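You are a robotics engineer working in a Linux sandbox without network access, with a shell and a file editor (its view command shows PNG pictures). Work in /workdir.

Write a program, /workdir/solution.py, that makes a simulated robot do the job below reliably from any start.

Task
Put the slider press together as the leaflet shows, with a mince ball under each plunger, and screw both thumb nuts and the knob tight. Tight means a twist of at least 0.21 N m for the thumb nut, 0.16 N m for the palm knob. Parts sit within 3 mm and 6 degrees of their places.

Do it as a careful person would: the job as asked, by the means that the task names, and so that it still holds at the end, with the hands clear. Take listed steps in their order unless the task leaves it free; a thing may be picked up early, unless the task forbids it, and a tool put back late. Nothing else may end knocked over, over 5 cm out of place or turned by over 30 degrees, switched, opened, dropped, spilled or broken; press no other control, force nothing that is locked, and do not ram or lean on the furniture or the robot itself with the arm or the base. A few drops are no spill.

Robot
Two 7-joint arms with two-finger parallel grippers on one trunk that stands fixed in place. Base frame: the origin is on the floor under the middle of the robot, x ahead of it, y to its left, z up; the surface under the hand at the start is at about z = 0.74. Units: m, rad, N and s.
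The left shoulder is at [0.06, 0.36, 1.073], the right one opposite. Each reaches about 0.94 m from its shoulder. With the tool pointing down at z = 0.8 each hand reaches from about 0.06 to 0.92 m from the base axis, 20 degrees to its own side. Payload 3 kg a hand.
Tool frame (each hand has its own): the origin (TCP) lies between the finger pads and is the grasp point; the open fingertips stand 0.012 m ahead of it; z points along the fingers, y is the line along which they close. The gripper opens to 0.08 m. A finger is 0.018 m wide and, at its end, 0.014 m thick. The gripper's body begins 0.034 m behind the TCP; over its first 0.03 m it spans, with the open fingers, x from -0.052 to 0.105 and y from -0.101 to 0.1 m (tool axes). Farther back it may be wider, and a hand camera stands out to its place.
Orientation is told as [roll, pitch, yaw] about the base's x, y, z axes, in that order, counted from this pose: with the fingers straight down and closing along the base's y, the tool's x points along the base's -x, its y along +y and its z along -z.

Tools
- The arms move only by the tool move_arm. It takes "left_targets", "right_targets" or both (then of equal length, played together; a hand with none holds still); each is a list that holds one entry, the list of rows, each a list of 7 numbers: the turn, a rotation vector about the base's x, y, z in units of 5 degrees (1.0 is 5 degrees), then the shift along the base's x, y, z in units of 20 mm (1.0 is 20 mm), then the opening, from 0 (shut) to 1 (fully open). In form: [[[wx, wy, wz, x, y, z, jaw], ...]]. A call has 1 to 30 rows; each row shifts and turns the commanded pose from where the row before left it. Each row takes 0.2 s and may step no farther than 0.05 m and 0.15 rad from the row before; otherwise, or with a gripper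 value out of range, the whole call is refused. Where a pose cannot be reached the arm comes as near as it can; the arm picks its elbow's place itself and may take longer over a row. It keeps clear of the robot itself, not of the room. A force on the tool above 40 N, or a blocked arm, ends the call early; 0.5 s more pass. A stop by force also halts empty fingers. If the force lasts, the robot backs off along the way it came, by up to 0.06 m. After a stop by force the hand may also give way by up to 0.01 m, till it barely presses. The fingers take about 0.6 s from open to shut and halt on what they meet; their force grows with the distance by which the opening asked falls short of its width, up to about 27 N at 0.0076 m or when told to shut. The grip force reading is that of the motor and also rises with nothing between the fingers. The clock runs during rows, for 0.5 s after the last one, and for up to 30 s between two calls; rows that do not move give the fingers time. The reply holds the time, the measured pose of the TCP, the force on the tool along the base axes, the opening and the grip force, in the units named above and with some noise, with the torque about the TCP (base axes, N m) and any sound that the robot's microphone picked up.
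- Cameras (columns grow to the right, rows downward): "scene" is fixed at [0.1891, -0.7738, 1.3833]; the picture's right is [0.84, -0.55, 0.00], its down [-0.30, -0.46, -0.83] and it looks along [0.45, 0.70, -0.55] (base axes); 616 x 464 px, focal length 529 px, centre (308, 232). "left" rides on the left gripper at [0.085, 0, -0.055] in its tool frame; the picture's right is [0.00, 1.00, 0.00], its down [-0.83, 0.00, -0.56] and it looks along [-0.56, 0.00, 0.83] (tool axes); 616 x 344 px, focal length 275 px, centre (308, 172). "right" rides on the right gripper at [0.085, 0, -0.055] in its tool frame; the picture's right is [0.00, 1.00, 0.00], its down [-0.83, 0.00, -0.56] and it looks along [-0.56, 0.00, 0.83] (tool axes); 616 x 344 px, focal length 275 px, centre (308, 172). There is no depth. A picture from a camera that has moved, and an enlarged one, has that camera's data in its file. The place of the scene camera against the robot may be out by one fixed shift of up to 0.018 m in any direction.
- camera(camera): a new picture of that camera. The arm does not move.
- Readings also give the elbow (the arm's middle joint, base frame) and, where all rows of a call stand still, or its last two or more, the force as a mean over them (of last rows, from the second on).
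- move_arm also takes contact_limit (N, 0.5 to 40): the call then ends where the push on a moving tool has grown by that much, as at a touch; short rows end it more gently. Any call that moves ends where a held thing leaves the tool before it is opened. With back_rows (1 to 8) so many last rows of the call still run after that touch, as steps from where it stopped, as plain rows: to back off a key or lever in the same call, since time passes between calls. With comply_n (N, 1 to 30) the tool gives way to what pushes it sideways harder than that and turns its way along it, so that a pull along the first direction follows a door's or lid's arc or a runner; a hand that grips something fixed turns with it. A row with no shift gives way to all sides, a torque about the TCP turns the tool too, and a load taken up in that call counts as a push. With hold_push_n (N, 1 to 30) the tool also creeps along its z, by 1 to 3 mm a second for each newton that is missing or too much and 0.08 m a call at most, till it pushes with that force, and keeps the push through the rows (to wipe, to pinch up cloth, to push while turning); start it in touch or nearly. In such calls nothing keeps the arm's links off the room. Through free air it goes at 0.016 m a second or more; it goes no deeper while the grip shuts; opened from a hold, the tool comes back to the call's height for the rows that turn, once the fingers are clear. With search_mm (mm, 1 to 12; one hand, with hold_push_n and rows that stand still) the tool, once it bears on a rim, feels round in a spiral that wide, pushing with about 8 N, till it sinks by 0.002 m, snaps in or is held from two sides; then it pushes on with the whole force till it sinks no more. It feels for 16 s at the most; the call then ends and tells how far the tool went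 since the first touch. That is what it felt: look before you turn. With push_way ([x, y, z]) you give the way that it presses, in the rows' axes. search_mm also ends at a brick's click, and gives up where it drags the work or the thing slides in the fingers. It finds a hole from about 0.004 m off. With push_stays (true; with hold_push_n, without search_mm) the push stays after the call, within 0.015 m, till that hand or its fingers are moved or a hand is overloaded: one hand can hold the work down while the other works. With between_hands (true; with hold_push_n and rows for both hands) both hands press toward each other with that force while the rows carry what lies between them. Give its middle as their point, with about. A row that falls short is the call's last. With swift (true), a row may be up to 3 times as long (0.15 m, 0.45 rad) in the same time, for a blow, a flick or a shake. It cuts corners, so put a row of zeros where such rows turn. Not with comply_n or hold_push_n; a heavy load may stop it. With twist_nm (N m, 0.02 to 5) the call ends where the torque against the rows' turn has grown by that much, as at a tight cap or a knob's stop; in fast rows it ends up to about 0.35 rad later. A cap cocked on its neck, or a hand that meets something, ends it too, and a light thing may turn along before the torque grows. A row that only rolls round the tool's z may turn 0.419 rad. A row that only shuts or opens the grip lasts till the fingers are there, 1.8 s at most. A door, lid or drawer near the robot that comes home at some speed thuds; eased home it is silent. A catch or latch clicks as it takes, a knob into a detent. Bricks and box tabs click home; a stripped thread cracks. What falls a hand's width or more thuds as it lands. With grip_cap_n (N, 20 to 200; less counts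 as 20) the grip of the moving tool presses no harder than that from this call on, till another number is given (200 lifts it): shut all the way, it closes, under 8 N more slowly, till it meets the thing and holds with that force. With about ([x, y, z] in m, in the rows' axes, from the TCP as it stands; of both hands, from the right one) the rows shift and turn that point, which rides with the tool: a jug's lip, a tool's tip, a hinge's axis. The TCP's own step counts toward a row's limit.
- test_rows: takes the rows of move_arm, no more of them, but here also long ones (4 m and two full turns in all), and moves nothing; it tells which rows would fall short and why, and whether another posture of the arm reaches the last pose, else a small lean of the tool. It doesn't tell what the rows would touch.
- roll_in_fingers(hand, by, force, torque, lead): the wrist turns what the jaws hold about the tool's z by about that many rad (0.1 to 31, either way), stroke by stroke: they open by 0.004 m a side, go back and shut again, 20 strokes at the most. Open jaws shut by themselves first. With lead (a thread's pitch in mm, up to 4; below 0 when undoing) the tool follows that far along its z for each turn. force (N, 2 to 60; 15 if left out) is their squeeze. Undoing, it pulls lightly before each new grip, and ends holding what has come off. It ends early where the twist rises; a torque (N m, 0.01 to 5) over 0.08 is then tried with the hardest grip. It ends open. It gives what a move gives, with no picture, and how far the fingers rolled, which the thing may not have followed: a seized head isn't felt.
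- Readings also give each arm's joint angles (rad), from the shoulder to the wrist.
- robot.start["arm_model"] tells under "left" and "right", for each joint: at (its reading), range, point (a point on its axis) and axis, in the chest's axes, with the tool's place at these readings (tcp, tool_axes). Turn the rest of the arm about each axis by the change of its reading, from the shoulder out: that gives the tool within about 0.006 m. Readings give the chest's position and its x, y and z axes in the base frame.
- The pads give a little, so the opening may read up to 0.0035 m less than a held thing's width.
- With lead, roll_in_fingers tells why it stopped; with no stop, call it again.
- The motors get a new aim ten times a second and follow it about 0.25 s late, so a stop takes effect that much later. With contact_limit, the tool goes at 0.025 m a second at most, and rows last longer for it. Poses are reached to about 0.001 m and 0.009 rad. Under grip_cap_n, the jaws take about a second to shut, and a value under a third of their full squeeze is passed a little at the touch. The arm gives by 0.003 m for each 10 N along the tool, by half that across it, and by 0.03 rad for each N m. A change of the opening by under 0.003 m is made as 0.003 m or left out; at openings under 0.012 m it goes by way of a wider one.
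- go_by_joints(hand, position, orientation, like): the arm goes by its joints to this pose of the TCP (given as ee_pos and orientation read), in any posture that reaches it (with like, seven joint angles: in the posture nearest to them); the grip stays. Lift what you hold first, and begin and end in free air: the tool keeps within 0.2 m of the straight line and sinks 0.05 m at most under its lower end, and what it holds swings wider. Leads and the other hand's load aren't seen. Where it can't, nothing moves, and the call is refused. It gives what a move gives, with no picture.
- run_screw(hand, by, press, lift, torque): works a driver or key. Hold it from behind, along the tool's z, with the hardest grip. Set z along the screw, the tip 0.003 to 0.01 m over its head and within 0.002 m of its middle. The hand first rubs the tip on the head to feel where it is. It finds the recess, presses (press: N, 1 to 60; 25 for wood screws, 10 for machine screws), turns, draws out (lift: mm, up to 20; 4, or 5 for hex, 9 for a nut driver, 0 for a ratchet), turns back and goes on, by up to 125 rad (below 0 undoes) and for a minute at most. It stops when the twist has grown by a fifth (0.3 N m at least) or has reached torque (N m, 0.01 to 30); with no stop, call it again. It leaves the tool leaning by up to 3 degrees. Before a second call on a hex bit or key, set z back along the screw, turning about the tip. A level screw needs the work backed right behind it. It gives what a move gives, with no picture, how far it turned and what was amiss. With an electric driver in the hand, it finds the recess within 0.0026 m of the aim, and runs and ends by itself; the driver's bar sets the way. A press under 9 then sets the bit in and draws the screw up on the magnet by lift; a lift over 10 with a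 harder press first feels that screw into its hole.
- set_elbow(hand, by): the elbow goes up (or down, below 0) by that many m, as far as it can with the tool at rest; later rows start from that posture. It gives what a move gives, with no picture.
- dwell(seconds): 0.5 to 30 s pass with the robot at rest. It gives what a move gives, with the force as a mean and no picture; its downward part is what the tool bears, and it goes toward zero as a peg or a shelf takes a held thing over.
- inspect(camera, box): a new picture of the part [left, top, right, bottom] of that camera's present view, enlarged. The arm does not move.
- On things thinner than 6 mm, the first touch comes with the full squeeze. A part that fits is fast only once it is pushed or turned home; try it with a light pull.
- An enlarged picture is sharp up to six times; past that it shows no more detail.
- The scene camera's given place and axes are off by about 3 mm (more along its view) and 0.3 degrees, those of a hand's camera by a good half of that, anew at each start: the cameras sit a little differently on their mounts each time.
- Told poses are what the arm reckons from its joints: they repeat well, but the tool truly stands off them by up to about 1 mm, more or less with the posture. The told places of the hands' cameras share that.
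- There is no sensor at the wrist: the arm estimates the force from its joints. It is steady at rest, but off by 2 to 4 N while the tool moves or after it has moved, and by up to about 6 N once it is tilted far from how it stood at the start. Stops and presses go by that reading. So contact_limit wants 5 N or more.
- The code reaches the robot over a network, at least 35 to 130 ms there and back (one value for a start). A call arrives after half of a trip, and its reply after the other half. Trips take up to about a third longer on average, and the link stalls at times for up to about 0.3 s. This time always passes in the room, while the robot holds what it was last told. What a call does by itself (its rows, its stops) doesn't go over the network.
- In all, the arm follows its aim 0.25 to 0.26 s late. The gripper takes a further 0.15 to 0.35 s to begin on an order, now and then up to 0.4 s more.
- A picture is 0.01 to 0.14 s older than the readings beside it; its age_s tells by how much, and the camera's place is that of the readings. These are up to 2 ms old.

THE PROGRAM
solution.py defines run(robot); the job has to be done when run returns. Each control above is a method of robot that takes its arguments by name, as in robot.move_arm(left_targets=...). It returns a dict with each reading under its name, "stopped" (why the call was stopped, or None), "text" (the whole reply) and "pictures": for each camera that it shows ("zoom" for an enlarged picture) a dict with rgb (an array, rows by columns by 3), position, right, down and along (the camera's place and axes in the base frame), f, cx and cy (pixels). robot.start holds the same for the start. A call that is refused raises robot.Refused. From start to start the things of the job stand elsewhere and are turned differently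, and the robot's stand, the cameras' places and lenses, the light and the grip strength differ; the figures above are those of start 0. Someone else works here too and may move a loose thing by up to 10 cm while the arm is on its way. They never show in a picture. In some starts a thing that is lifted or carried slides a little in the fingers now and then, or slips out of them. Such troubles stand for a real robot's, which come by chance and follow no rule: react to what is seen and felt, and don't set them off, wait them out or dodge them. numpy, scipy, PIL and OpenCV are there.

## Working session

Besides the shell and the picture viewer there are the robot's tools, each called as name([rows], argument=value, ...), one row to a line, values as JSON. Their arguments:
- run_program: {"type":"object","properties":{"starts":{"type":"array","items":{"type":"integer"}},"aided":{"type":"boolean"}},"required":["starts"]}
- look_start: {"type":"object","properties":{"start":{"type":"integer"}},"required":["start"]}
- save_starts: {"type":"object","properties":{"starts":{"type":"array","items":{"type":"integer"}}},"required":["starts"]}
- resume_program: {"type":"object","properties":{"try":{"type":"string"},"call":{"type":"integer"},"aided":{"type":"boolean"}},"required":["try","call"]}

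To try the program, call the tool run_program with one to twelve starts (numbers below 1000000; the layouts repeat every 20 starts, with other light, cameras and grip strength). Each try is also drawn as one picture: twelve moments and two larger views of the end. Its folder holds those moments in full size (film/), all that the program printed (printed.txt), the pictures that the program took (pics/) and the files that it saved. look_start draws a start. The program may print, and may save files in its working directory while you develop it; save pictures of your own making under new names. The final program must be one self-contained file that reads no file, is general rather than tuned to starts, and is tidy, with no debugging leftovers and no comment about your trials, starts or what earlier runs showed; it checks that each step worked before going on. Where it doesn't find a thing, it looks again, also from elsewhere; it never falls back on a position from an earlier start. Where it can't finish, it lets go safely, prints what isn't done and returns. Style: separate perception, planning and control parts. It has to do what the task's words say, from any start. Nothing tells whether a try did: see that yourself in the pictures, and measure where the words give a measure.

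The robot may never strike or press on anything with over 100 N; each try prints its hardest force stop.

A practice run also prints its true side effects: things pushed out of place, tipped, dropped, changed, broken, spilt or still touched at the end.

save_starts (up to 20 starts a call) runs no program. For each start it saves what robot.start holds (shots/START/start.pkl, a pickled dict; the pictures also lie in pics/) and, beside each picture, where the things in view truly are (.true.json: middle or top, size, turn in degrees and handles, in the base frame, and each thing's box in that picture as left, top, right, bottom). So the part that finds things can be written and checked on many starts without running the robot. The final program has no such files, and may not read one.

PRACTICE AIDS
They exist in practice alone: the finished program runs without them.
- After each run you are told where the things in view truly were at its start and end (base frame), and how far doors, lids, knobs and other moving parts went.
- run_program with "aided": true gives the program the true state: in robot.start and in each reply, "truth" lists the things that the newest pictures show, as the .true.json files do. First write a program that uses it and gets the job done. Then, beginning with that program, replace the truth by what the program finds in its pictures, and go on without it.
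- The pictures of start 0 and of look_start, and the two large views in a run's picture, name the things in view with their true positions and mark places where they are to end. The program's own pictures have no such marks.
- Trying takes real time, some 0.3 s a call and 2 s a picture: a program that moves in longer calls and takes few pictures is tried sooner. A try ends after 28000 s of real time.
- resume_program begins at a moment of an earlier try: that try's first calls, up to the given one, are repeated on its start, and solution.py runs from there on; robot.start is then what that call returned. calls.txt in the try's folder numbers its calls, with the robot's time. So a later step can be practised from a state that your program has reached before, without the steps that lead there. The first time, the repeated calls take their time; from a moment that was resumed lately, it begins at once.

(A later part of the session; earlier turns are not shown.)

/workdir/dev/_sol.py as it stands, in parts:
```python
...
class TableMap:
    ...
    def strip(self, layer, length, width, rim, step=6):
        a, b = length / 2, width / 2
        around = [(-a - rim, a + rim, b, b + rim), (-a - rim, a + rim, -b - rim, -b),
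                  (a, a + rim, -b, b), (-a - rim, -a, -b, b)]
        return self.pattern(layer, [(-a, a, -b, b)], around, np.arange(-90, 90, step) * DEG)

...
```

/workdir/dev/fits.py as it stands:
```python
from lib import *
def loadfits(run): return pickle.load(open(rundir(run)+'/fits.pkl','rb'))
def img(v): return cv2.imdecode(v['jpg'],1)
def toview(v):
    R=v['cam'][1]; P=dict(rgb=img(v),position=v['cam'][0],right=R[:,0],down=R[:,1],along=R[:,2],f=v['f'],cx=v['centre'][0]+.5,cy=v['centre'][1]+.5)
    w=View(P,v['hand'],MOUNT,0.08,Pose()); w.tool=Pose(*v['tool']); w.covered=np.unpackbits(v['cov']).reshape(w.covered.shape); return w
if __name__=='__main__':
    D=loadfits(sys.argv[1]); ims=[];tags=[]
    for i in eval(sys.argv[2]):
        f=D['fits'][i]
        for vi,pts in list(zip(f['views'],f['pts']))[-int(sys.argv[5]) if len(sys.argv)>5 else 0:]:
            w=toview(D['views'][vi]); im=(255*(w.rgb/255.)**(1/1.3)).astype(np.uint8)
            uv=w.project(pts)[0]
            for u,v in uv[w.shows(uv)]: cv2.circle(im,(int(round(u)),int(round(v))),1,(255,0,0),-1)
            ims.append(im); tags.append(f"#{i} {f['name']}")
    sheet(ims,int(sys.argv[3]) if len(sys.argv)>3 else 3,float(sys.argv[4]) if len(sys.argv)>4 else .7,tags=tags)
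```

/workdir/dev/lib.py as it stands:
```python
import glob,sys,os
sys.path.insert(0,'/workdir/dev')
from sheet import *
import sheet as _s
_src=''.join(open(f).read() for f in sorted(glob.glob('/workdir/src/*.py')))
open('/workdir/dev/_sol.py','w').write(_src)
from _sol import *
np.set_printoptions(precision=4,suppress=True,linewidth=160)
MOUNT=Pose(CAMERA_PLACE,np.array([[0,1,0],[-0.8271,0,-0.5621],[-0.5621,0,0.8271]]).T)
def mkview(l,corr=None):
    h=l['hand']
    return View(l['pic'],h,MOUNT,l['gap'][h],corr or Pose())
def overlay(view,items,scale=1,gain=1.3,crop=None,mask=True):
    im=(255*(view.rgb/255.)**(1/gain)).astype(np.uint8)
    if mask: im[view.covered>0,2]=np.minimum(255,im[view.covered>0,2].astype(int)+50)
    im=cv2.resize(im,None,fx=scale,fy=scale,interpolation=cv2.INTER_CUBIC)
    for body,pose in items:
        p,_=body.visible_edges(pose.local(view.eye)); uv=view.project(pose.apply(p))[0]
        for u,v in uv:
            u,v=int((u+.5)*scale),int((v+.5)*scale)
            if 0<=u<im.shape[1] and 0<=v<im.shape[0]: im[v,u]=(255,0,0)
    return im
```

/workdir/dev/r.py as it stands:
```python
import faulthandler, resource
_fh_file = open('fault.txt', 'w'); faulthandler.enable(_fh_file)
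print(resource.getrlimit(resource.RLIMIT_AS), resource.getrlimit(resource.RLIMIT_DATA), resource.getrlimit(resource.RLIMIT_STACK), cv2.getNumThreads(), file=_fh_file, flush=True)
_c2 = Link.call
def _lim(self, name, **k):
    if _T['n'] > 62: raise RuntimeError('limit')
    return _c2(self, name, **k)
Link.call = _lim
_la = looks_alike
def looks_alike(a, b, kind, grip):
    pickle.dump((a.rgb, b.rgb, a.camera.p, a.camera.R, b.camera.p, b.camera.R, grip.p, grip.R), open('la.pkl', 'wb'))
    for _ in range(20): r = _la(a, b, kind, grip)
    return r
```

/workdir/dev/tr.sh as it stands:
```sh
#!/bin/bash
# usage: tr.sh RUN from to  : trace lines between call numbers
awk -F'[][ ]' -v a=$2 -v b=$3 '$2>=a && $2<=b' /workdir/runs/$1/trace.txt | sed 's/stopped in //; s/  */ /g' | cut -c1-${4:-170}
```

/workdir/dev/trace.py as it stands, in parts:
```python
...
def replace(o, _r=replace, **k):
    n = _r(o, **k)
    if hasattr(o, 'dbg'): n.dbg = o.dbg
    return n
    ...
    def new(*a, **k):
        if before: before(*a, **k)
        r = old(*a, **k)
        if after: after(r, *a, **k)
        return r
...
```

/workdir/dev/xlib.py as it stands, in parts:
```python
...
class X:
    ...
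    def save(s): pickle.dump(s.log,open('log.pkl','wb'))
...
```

```bash
cd /workdir/dev; python3 fits.py 40:64 "[101,109]" 2 1.0 && cp ../v/a.png /tmp/a1.png && python3 fits.py 40:79 "[115,122]" 2 1.0 && python3 -c "
from PIL import Image
a,b=Image.open('/tmp/a1.png'),Image.open('/workdir/v/a.png')
c=Image.new('RGB',(max(a.width,b.width),a.height+b.height)); c.paste(a,(0,0)); c.paste(b,(0,a.height)); c.save('/workdir/v/a.png')"; cat /tmp/cr5.out; ./tr.sh 040_start79 700 905 130 | grep -v "SWING\|lineup\|fit#" | awk '/roll/{n++; if(n%4)next}{print}' | head -70
```

```text
[700 920] move r [ 538.7 -141.6 165.8] F [1.2 0.6 0.4] Tz0.08 gap31.0 gf34 row 4 (right hand): TOUCH
[700 920] feel short-0.2 drift [ -0.4 -0.1 -16.3]
[701 921] move r [ 538.7 -141.6 165.7] F [1.1 0.6 0.2] Tz0.07 gap45.0 gf0 
[709 977] roll r [ 539.2 -142.3 160.5] F [-1.2 1.4 -2. ] Tz-0.06 gap48.2 gf0 fingers rolled: 3.142 strokes: 2 q [ 0.3 0.2 0.1 2.3 
[717 1034] roll r [ 538.5 -141.9 158.8] F [-0.9 0.2 0.2] Tz0.00 gap48.1 gf0 fingers rolled: 3.142 strokes: 2 q [ 0.3 0.2 0.1 2.3 -
[725 1092] roll r [ 536.7 -142.2 155. ] F [ 0.8 -0.2 -1. ] Tz0.02 gap47.9 gf0 fingers rolled: 3.142 strokes: 2 q [ 0.3 0.2 0.1 2.3
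[733 1165] roll r [ 536.8 -142.5 154.1] F [-0.3 -0.9 -0.5] Tz0.00 gap48.4 gf0 fingers rolled: 3.142 strokes: 3 q [ 0.3 0.2 0.1 2.3
[738 1189] move r [ 537.3 -143.4 155.2] F [ 1.5 0.1 -0.7] Tz-0.21 gap31.3 gf28 row 2 (right hand): the torque grew by the amount a
[740 1193] move r [ 536.1 -144.1 155. ] F [ 0.8 2.1 -1.1] Tz-0.04 gap48.2 gf0 
[740 1193] NIP True
[743 1199] move r [ 537.1 -144.2 154.2] F [ 2.2 1.3 -1.7] Tz0.02 gap30.8 gf25 row 7 (right hand): the torque grew by the amount as
[745 1203] move r [ 535.8 -144.7 153.6] F [ 0.8 0.1 -0.9] Tz0.01 gap48.2 gf0 
[745 1203] NIP True
[747 1204] SEATED nut 
[747 1204] TAKE nut left [ 311.8 -230.1 740. ] yaw-68 lean0 tilt0
[753 1217] move l [ 312.6 -229.7 15.7] F [ 0.9 -0.5 2.5] Tz0.06 gap45.5 gf0 
[753 1217] feel short-0.3 drift [ 0.7 0.2 -21.2]
[755 1218] move l [ 312.6 -229.6 15.7] F [ 1.1 -0.5 2.5] Tz0.06 gap31.0 gf35 
[757 1220] move l [ 312.3 -229.5 35.8] F [ 1.2 -0.2 2.7] Tz0.04 gap31.0 gf35 
[757 1220] INSERT nut 0.135
[766 1231] move l [547.1 128.2 162.5] F [2.1 0. 2.9] Tz0.07 gap30.8 gf35 row 4 (left hand): TOUCH
[766 1231] feel short-0.6 drift [ -0. 0. -17.1]
[767 1232] move l [547.1 128.2 162.5] F [1.8 0.1 3. ] Tz0.06 gap44.8 gf0 
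[773 1272] roll l [545.7 127.4 160.6] F [1.9 0.3 2.1] Tz0.10 gap47.7 gf0 fingers rolled: 3.142 strokes: 2 q [-0.1 0.3 0.5 2.3 -0.2
[781 1331] roll l [544.7 127.2 158.9] F [ 0.9 -1.1 2.2] Tz0.03 gap47.7 gf0 fingers rolled: 3.142 strokes: 2 q [-0.1 0.3 0.5 2.3 -0
[789 1388] roll l [545. 127.9 156.7] F [2.3 0.4 2.8] Tz0.01 gap47.5 gf0 fingers rolled: 3.142 strokes: 2 q [-0.1 0.3 0.5 2.3 -0.2 
[799 1465] move l [547.8 129.6 154.8] F [ 1.9 -0.9 3.1] Tz-0.03 gap0.0 gf27 
[799 1465] NIP False
[801 1469] roll l [549.8 129. 154.3] F [ 1.2 -1. 3.3] Tz0.03 gap0.0 gf27 the jaws are shut, and hold nothing fingers rolled: 0.0 s
[805 1474] move l [548.5 131. 155.1] F [2.3 0.1 0.7] Tz0.10 gap0.0 gf28 
[805 1474] NIP False
[811 1484] move l [547.9 130. 154.5] F [ 0.7 -2.1 2.9] Tz0.02 gap0.0 gf27 
[811 1484] NIP False
[817 1493] move l [547.6 130.1 154.8] F [ 2.6 -3.1 2.7] Tz0.09 gap0.0 gf27 
[817 1493] NIP False
[822 1501] move l [547.1 125.6 155.8] F [ 4.6 -1.6 3.9] Tz-0.02 gap0.0 gf27 row 4 (left hand): the torque grew by the amount asked
[824 1504] move l [546.6 126.4 155.7] F [1.6 0.7 2.2] Tz0.05 gap0.0 gf28 
[824 1504] NIP True
[828 1511] move l [548.2 129.3 154.6] F [ 1.2 -0.2 2.5] Tz0.03 gap0.0 gf28 
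[828 1511] NIP False
[830 1515] roll l [552.4 131.7 154.3] F [ 1.5 -1.3 3.7] Tz0.00 gap0.0 gf27 the jaws are shut, and hold nothing fingers rolled: 0.0
[834 1520] move l [547. 129. 154.8] F [ 5. -3.6 1.7] Tz-0.10 gap0.0 gf27 
[834 1520] NIP False
[840 1529] move l [547.8 129.5 154.7] F [ 1.2 -0.9 1.4] Tz0.00 gap0.0 gf27 
[840 1529] NIP False
[846 1538] move l [547.6 129.9 154.3] F [ 2.1 -0.7 3.1] Tz-0.03 gap0.0 gf27 
[846 1538] NIP False
[852 1547] move l [547.8 130. 154.8] F [1.3 0.7 3.3] Tz-0.04 gap0.0 gf27 
[852 1547] NIP False
[854 1551] roll l [549.5 129.8 155.1] F [1.7 0. 1. ] Tz0.05 gap0.0 gf28 the jaws are shut, and hold nothing fingers rolled: 0.0 st
[858 1558] move l [547.6 129.9 154.6] F [ 1.3 -0.6 1.4] Tz0.01 gap0.0 gf27 
[858 1558] NIP False
[864 1567] move l [547.9 130.4 155.3] F [ 0.8 -1. 2.1] Tz-0.05 gap0.0 gf27 
[864 1567] NIP False
[864 1567] MISHAP the thumb nut did not come tight
[865 1568] move l [547.9 130.4 155.3] F [ 0.9 -0.9 2.2] Tz-0.05 gap7.9 gf0 
[885 1589] SURVEY base [531.2 17.2 740. ] -87.2 missing {'nut': 1} [] guesses [('nut', [540, -130, 880]), ('nut', [324, -312, 756]
[885 1589] STUDY nut [ 540. -130. 880.]
[894 1607] best sup0.46 n747 tilt9
[894 1607] best sup0.45 n704 tilt10
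[894 1607] STUDIED (array([ 538.9, -121.4, 875.1]), 10, '')
[894 1607] TAKE nut right [ 539.6 -120.2 866.8] yaw0 lean10 tilt10
[899 1646] move r [ 542.2 -124. 142.9] F [-1.7 0.4 -0.5] Tz-0.03 gap45.0 gf0 
[899 1646] feel short0.6 drift [ 0.1 0.3 -25.1]
[903 1653] move r [ 541.1 -124.9 144.1] F [-0.8 -2.9 -0.7] Tz0.16 gap38.0 gf35 
[903 1653] MISHAP the fingers did not close on the thumb nut
[904 1654] move r [ 541. -123.7 143.9] F [-1. 0.5 0.1] Tz-0.12 gap45.9 gf0 
```

View /workdir/v/a.png

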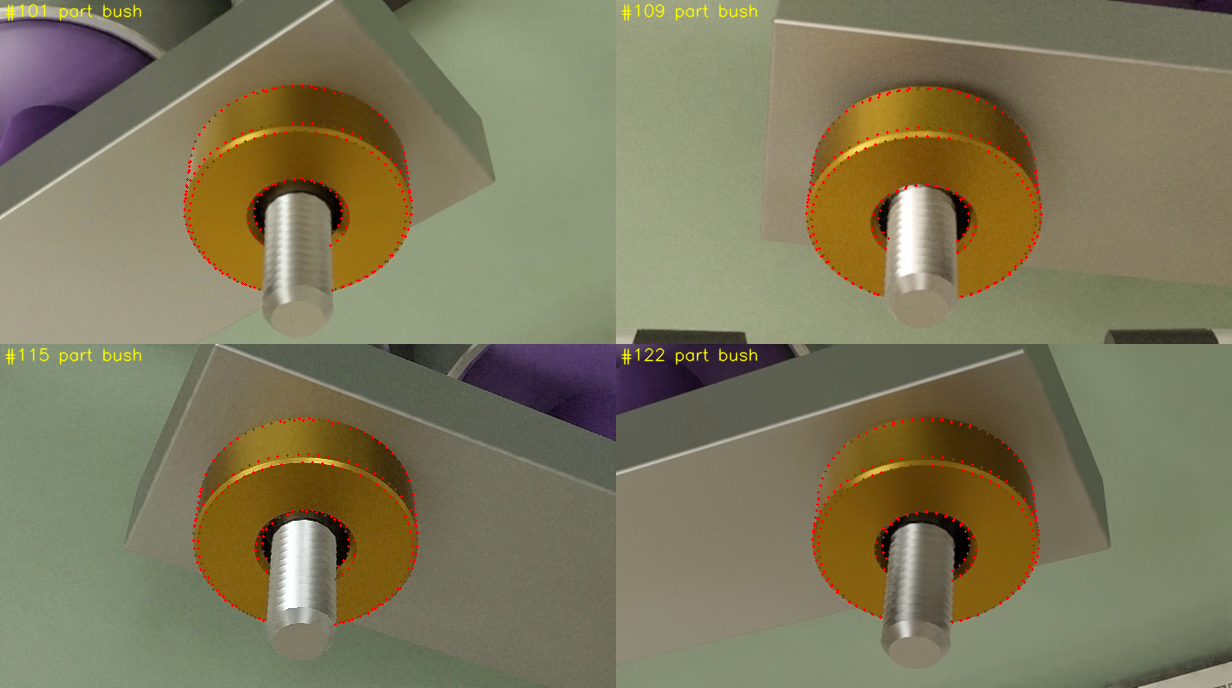

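```bash
cd /workdir/dev; ./tr.sh 040_start79 786 799 330 | grep -v "SWING\|lineup\|fit#"; sed -n '789,799p' ../runs/040_start79/calls.txt; cat /tmp/cr5.out; ./tr.sh 040_start79 700 736 200 | grep roll | cut -c1-200 | sed 's/fingers rolled//'
```

```text
[787 1374] roll l [544.8 128.1 157.1] F [1.4 0.1 3.2] Tz0.00 gap47.7 gf0 fingers rolled: 3.142 strokes: 2 q [-0.1 0.3 0.5 2.3 -0.2 0.7 -1.9]
[789 1388] roll l [545. 127.9 156.7] F [2.3 0.4 2.8] Tz0.01 gap47.5 gf0 fingers rolled: 3.142 strokes: 2 q [-0.1 0.3 0.5 2.3 -0.2 0.7 -1.9]
[791 1404] roll l [544. 127.9 156.1] F [ 1.7 -0.1 2.6] Tz0.05 gap47.5 gf0 fingers rolled: 3.142 strokes: 2 q [-0. 0.3 0.5 2.3 -0.2 0.7 -1.9]
[793 1419] roll l [543.9 127.6 156.5] F [0.4 0.3 1.5] Tz-0.14 gap47.7 gf0 fingers rolled: 3.142 strokes: 2 q [-0. 0.3 0.5 2.3 -0.2 0.7 -1.9]
[795 1457] roll l [547.7 104.7 151.7] F [ 1.3 -0.7 2.8] Tz0.03 gap0.0 gf27 the grip shut on nothing fingers rolled: 2.374 strokes: 3 q [ 0.2 0.3 0.3 2.2 -0.1 0.6 -0.5]
[799 1465] move l [547.8 129.6 154.8] F [ 1.9 -0.9 3.1] Tz-0.03 gap0.0 gf27 
[799 1465] NIP False
789 1388.5 s roll_in_fingers
790 1393.7 s move_arm
791 1403.5 s roll_in_fingers
792 1408.7 s move_arm
793 1419.1 s roll_in_fingers
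794 1424.3 s move_arm
795 1456.7 s roll_in_fingers
796 1459.9 s move_arm
797 1461.2 s move_arm
798 1464.2 s move_arm
799 1464.9 s move_arm
[703 934] roll r [ 537.9 -141.7 162.7] F [ 2.2 0.6 -1.2] Tz-0.08 gap48.2 gf0 : 3.142 strokes: 2 q [ 0.2 0.2 0.2 2.3 -0.1 0.6 1.1]
[705 948] roll r [ 538.6 -142.4 162. ] F [-1. 0.1 -1. ] Tz-0.04 gap48.2 gf0 : 3.142 strokes: 2 q [ 0.2 0.2 0.2 2.3 -0.1 0.6 1.1]
[707 962] roll r [ 537.5 -141.5 161.5] F [-1.2 0.4 0.1] Tz-0.06 gap48.2 gf0 : 3.142 strokes: 2 q [ 0.3 0.2 0.2 2.3 -0.1 0.6 1.1]
[709 977] roll r [ 539.2 -142.3 160.5] F [-1.2 1.4 -2. ] Tz-0.06 gap48.2 gf0 : 3.142 strokes: 2 q [ 0.3 0.2 0.1 2.3 -0.1 0.6 1.1]
[711 991] roll r [ 537.6 -141.5 160.3] F [ 0.9 0.6 -0.4] Tz-0.09 gap48.1 gf0 : 3.142 strokes: 2 q [ 0.3 0.2 0.1 2.3 -0. 0.6 1.1]
[713 1006] roll r [ 538.9 -142.5 159.7] F [ 0.4 2.2 -1. ] Tz0.01 gap48.1 gf0 : 3.142 strokes: 2 q [ 0.3 0.2 0.1 2.3 -0. 0.6 1.1]
[715 1020] roll r [ 537.4 -141.3 159.3] F [-1.2 0.2 -0.4] Tz0.04 gap48.1 gf0 : 3.142 strokes: 2 q [ 0.3 0.2 0.1 2.3 -0. 0.6 1.1]
[717 1034] roll r [ 538.5 -141.9 158.8] F [-0.9 0.2 0.2] Tz0.00 gap48.1 gf0 : 3.142 strokes: 2 q [ 0.3 0.2 0.1 2.3 -0. 0.6 1.1]
[719 1049] roll r [ 537.4 -141.4 158.4] F [-0.6 -0.1 -2.7] Tz0.01 gap48.1 gf0 : 3.142 strokes: 2 q [ 0.3 0.2 0.1 2.3 -0. 0.6 1.1]
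[721 1063] roll r [ 539. -142.5 157.8] F [-1.6 -0.6 -0.5] Tz-0.07 gap48.1 gf0 : 3.142 strokes: 2 q [ 0.3 0.2 0.1 2.3 -0. 0.6 1.1]
[723 1078] roll r [ 537.1 -141.2 157.6] F [ 0.3 -0.9 -1.9] Tz-0.05 gap47.9 gf0 : 3.142 strokes: 2 q [ 0.3 0.2 0.1 2.3 -0. 0.6 1.1]
[725 1092] roll r [ 536.7 -142.2 155. ] F [ 0.8 -0.2 -1. ] Tz0.02 gap47.9 gf0 : 3.142 strokes: 2 q [ 0.3 0.2 0.1 2.3 -0. 0.6 1.1]
[727 1107] roll r [ 538. -141.1 155.2] F [ 0.9 1. -0.8] Tz0.05 gap47.5 gf0 : 3.142 strokes: 2 q [ 0.3 0.2 0.1 2.3 -0. 0.6 1.1]
[729 1124] roll r [ 537.4 -142.3 155.7] F [-0.6 -0.8 -1. ] Tz0.00 gap48.4 gf0 : 3.142 strokes: 2 q [ 0.3 0.2 0.1 2.3 -0. 0.6 1.1]
[731 1139] roll r [ 537.3 -142.6 156.3] F [-0.1 -0.7 -1.5] Tz-0.07 gap48.4 gf0 : 3.142 strokes: 2 q [ 0.3 0.2 0.1 2.3 -0. 0.6 1.1]
[733 1165] roll r [ 536.8 -142.5 154.1] F [-0.3 -0.9 -0.5] Tz0.00 gap48.4 gf0 : 3.142 strokes: 3 q [ 0.3 0.2 0.1 2.3 -0. 0.6 1.1]
[735 1181] roll r [ 535.4 -141.8 155. ] F [ 0.3 1.2 -1.8] Tz-0.02 gap48.4 gf0 : 3.142 strokes: 2 q [ 0.3 0.2 0.1 2.3 -0. 0.6 1.1]
```

View /workdir/runs/040_start79/film.png

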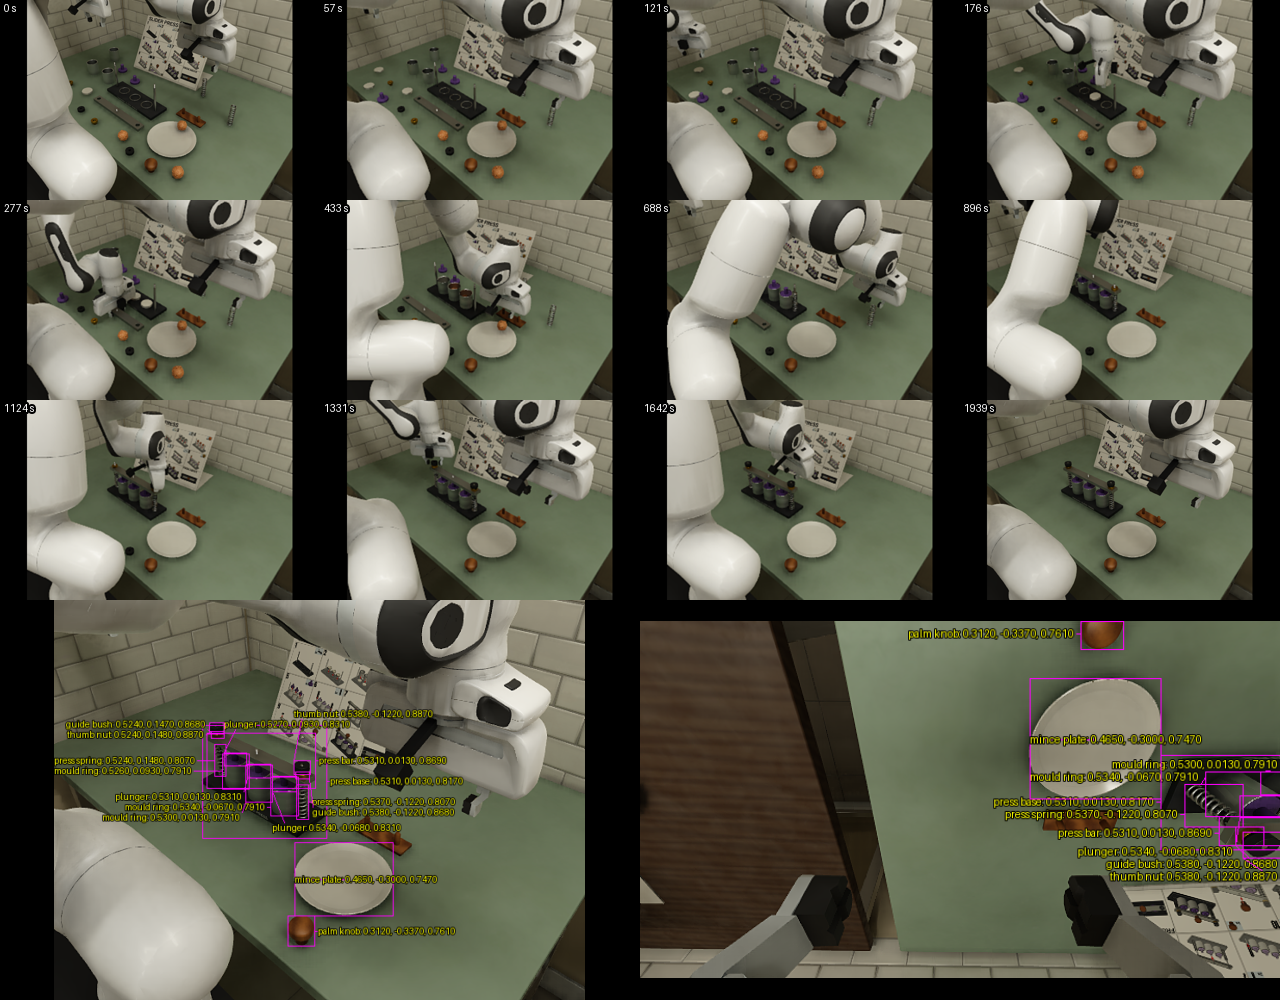

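```bash
cd /workdir/runs; cat /tmp/cr5.out; cat 039_*/trace.txt 040_*/trace.txt | grep " roll " | sed -E 's/.*gf[0-9]+ //; s/fingers rolled.*strokes:/strokes/; s/ q .*//; s/[0-9]+\.[0-9]+/#/g' | sort | uniq -c | sort -rn | head; python3 - <<'E'
import glob,re
for d in sorted(glob.glob('/workdir/runs/0[34][90]_start*')):
    if '030' in d or '049' in d: continue
    out=[];cur=None
    for l in open(d+'/trace.txt'):
        if 'INSERT nut' in l or 'INSERT knob' in l: cur=[l.split()[3][0]]; out.append(cur); t0=None
        m=re.match(r'\[(\d+) (\d+)\]\s+roll . \[\s*(\S+)\s+(\S+)\s+(\S+?)\s*\].*gf\d+ (.*)fingers rolled: (\S+) strokes: (\d)',l)
        if m and cur: cur.append(('S' if m[6].strip() else m[8].replace('2','.')))
        if 'NIP' in l and cur: cur.append('T' if 'True' in l else 'f')
    print(d[-2:],'  '.join(''.join(c) for c in out))
E
```

```text
    712  strokes 2
     25 the twist at the wrist rose to the torque asked for strokes 2
     19  strokes 3
     10 the jaws are shut, and hold nothing strokes 0
      7 the twist at the wrist rose to the torque asked for strokes 3
      2 the twist at the wrist rose to the torque asked for strokes 4
      2  strokes 5
      1 the grip shut on nothing strokes 3
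      1  strokes 4
60 n...............STT  n............STT  k...........STT
61 n................TT  n.............3.3TT  k............STT
62 n..............33TT  n............STT  k............STT
63 n............3....Tf.TT  n............STT  k............STT
66 n............STT  n............3STT  k............STT
67 n...............TT  n.................TT  k............STT
68 n............33STT  n.................TT  k............STT
70 n..................TT  n............STT  k...........STT
71 
72 n..................TT  n............STT  k............STT
73 n............STT  n............STT  k............STT
77 
64 
65 n............3....5TT  n............STT  k...........STT
69 
74 n............5.33TT  n.................TT  k...........STT
75 n............3..STT  n............STT  k...........STT
76 
78 
79 n...............3.TT  n.............SfSfSfSfSTfSfSfSfSfSfSf
88 n.................TT  n...............TT  k...........STT
91 n.................TT  n..............3.STT  k............STT
92 n.............3.3..TT  n............STT  k............STT
97 n............343STT  n..............3..TT  k............STT
```

```bash
cd /workdir; grep -rn "rolled" dev/*.py src/*.py | cut -c1-170 | head -8; grep -rhn "torque=" runs/0[0-3]*/solution.py | sed 's/^[0-9]*: *//' | sort | uniq -c | cut -c1-170; cat /tmp/cr5.out; cat dev/resume.py dev/mkr.py; grep -h " roll " runs/040_*/trace.txt | grep "rose" | sed -E 's/.*Tz/Tz/; s/ q .*//; s/the twist.*for//' | head -12
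```

```text
      1 back(); call('roll_in_fingers', hand='right', by=1.0, force=force, torque=0.42, lead=1.25); arm.aim = arm.reckoned; arm.want_opening(arm.gap); show('force %d' % f
      1 def roll(t,by=3): show('roll %.2f'%t,robot.roll_in_fingers(hand=H,by=by,force=15,torque=t,lead=1.25))
      1 r = robot.roll_in_fingers(hand='left', by=5.2, force=15, torque=0.42, lead=1.25); show('roll', r)
     59 reply = self.link.call("roll_in_fingers", hand=self.hand, by=by, force=15, torque=torque, lead=lead)
     12 reply = self.link.call("roll_in_fingers", hand=self.hand, by=np.pi, force=15, torque=thread.twist,
      5 reply = self.link.call("roll_in_fingers", hand=self.hand, by=np.pi, force=15, torque=torque, lead=lead)
      1 show('roll', robot.roll_in_fingers(hand='left', by=5.2, force=15, torque=0.42, lead=1.25))
      1 torque=0.27 if place.kind is NUT else 0.21, lead=1.25 if place.kind is NUT else 1.0)

# ---- dev: resume harness; DONE = number of places filled, BASE0 = (x, y, yaw deg) ----
_job_init = Job.__init__
def _resume_init(self, robot):
    st = robot.dwell(seconds=0.5); pics = {h: robot.camera(camera=h)['pictures'][h] for h in HANDS}
    class R:
        start = {**st, 'pictures': pics, 'arm_model': pickle.load(open('/workdir/shots/0/start.pkl', 'rb'))['arm_model'] if False else ARM_MODEL}
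        Refused = robot.Refused
        def __getattr__(s, n): return getattr(robot, n)
    _job_init(self, R())
    self.done += [p for s in self.steps for p in s][:DONE]
    for arm in self.arms:
        arm.correction, arm.calibrated = arm.mount.inverse() @ Pose(*CAMS[arm.hand]), True
        arm.want_opening(arm.gap); arm.move(arm.tool.at_height(max(arm.tool.p[2], 0.98)))
    global find_press
    _f0 = find_press
    def find_press(finder, earlier, done): return _f0(finder, earlier or Scene(None, upright(*BASE0[:2], TABLE_Z, BASE0[2] * DEG), [], [], []), done)
Job.__init__ = _resume_init
ARM_MODEL = {'left': {'at': [0.11292, -0.18675, 0.09058, 2.4288, 0.02164, 0.89919, 0.18937], 'range': [[-2.86234, 2.86234], [-1.72788, 1.72788], [-2.86234, 2.86234], [0.10472, 3.03687], [-2.86234, 2.86234], [-0.57596, 3.12414], [-3.64774, 2.07694]], 'point': [[0.06, 0.36, 0.0], [0.06, 0.36, 0.0], [0.0017, 0.3666, 0.3105], [0.0811, 0.3501, 0.3258], [0.4264, 0.2824, 0.1513], [0.4264, 0.2824, 0.1513], [0.5128, 0.2659, 0.0443]], 'axis': [[0.0, 0.0, -1.0], [0.1127, 0.9936, 0.0], [0.1845, -0.0209, -0.9826], [0.2005, 0.9795, 0.0168], [-0.7688, 0.1467, 0.6225], [0.1873, 0.9823, -0.0002], [0.0004, 0.0001, 1.0]], 'slides': [False, False, False, False, False, False, False], 'tcp': [0.5128, 0.2659, -0.0557], 'tool_axes': [[-1.0, -0.001, 0.0004], [-0.001, 1.0, -0.0001], [-0.0004, -0.0001, -1.0]]}, 'right': {'at': [0.19652, 0.0857, 0.09285, 2.01324, -0.00908, 1.04336, 0.29374], 'range': [[-2.86234, 2.86234], [-1.72788, 1.72788], [-2.86234, 2.86234], [0.10472, 3.03687], [-2.86234, 2.86234], [-0.57596, 3.12414], [-3.64774, 2.07694]], 'point': [[0.06, -0.36, 0.0], [0.06, -0.36, 0.0], [0.0865, -0.3547, 0.3148], [0.1653, -0.3312, 0.3078], [0.5228, -0.2239, 0.1857], [0.5228, -0.2239, 0.1857], [0.607, -0.1984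, 0.0787]], 'axis': [[0.0, 0.0, 1.0], [-0.1953, 0.9807, 0.0], [0.0839, 0.0167, 0.9963], [-0.2851, 0.9585, 0.0079], [0.827, 0.2501, -0.5036], [-0.2895, 0.9572, 0.0], [-0.0003, -0.0001, -1.0]], 'slides': [False, False, False, False, False, False, False], 'tcp': [0.607, -0.1984, -0.0213], 'tool_axes': [[-1.0, 0.0001, 0.0003], [0.0001, 1.0, -0.0001], [-0.0003, -0.0001, -1.0]]}}
# python3 dev/mkr.py RUN:START DONE  -> dev/r.py for the resume harness
from fits import *
D=loadfits(sys.argv[1]); out={}
for v in D['views']+[v for s in D['surveys'] for v in s['views']]:
    out.setdefault(v['hand'],(Pose(*v['tool']),Pose(*v['cam'])))
b=D['surveys'][0]['base']
open('/workdir/dev/r.py','w').write(f"DONE, BASE0 = {sys.argv[2]}, ({b[0][0]}, {b[0][1]}, {Pose(*b).yaw/DEG})\nCAMS = "+repr({h:((t.inverse()@c).p.tolist(),(t.inverse()@c).R.tolist()) for h,(t,c) in out.items()})+"\n")
Tz-0.02 gap48.6 gf0  fingers rolled: 0.297 strokes: 2
Tz0.03 gap64.4 gf0  fingers rolled: 2.356 strokes: 3
Tz0.17 gap65.4 gf0  fingers rolled: 2.356 strokes: 3
Tz-0.06 gap48.9 gf0  fingers rolled: 0.035 strokes: 2
Tz-0.14 gap47.0 gf0  fingers rolled: 0.367 strokes: 2
Tz0.02 gap64.3 gf0  fingers rolled: 2.356 strokes: 3
Tz0.07 gap64.2 gf0  fingers rolled: 2.356 strokes: 3
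Tz-0.02 gap47.7 gf0  fingers rolled: 1.676 strokes: 4
Tz-0.03 gap64.4 gf0  fingers rolled: 0.262 strokes: 2
Tz-0.01 gap47.2 gf0  fingers rolled: 0.297 strokes: 2
Tz0.03 gap64.4 gf0  fingers rolled: 0.035 strokes: 2
Tz0.09 gap48.2 gf0  fingers rolled: 1.326 strokes: 2
```

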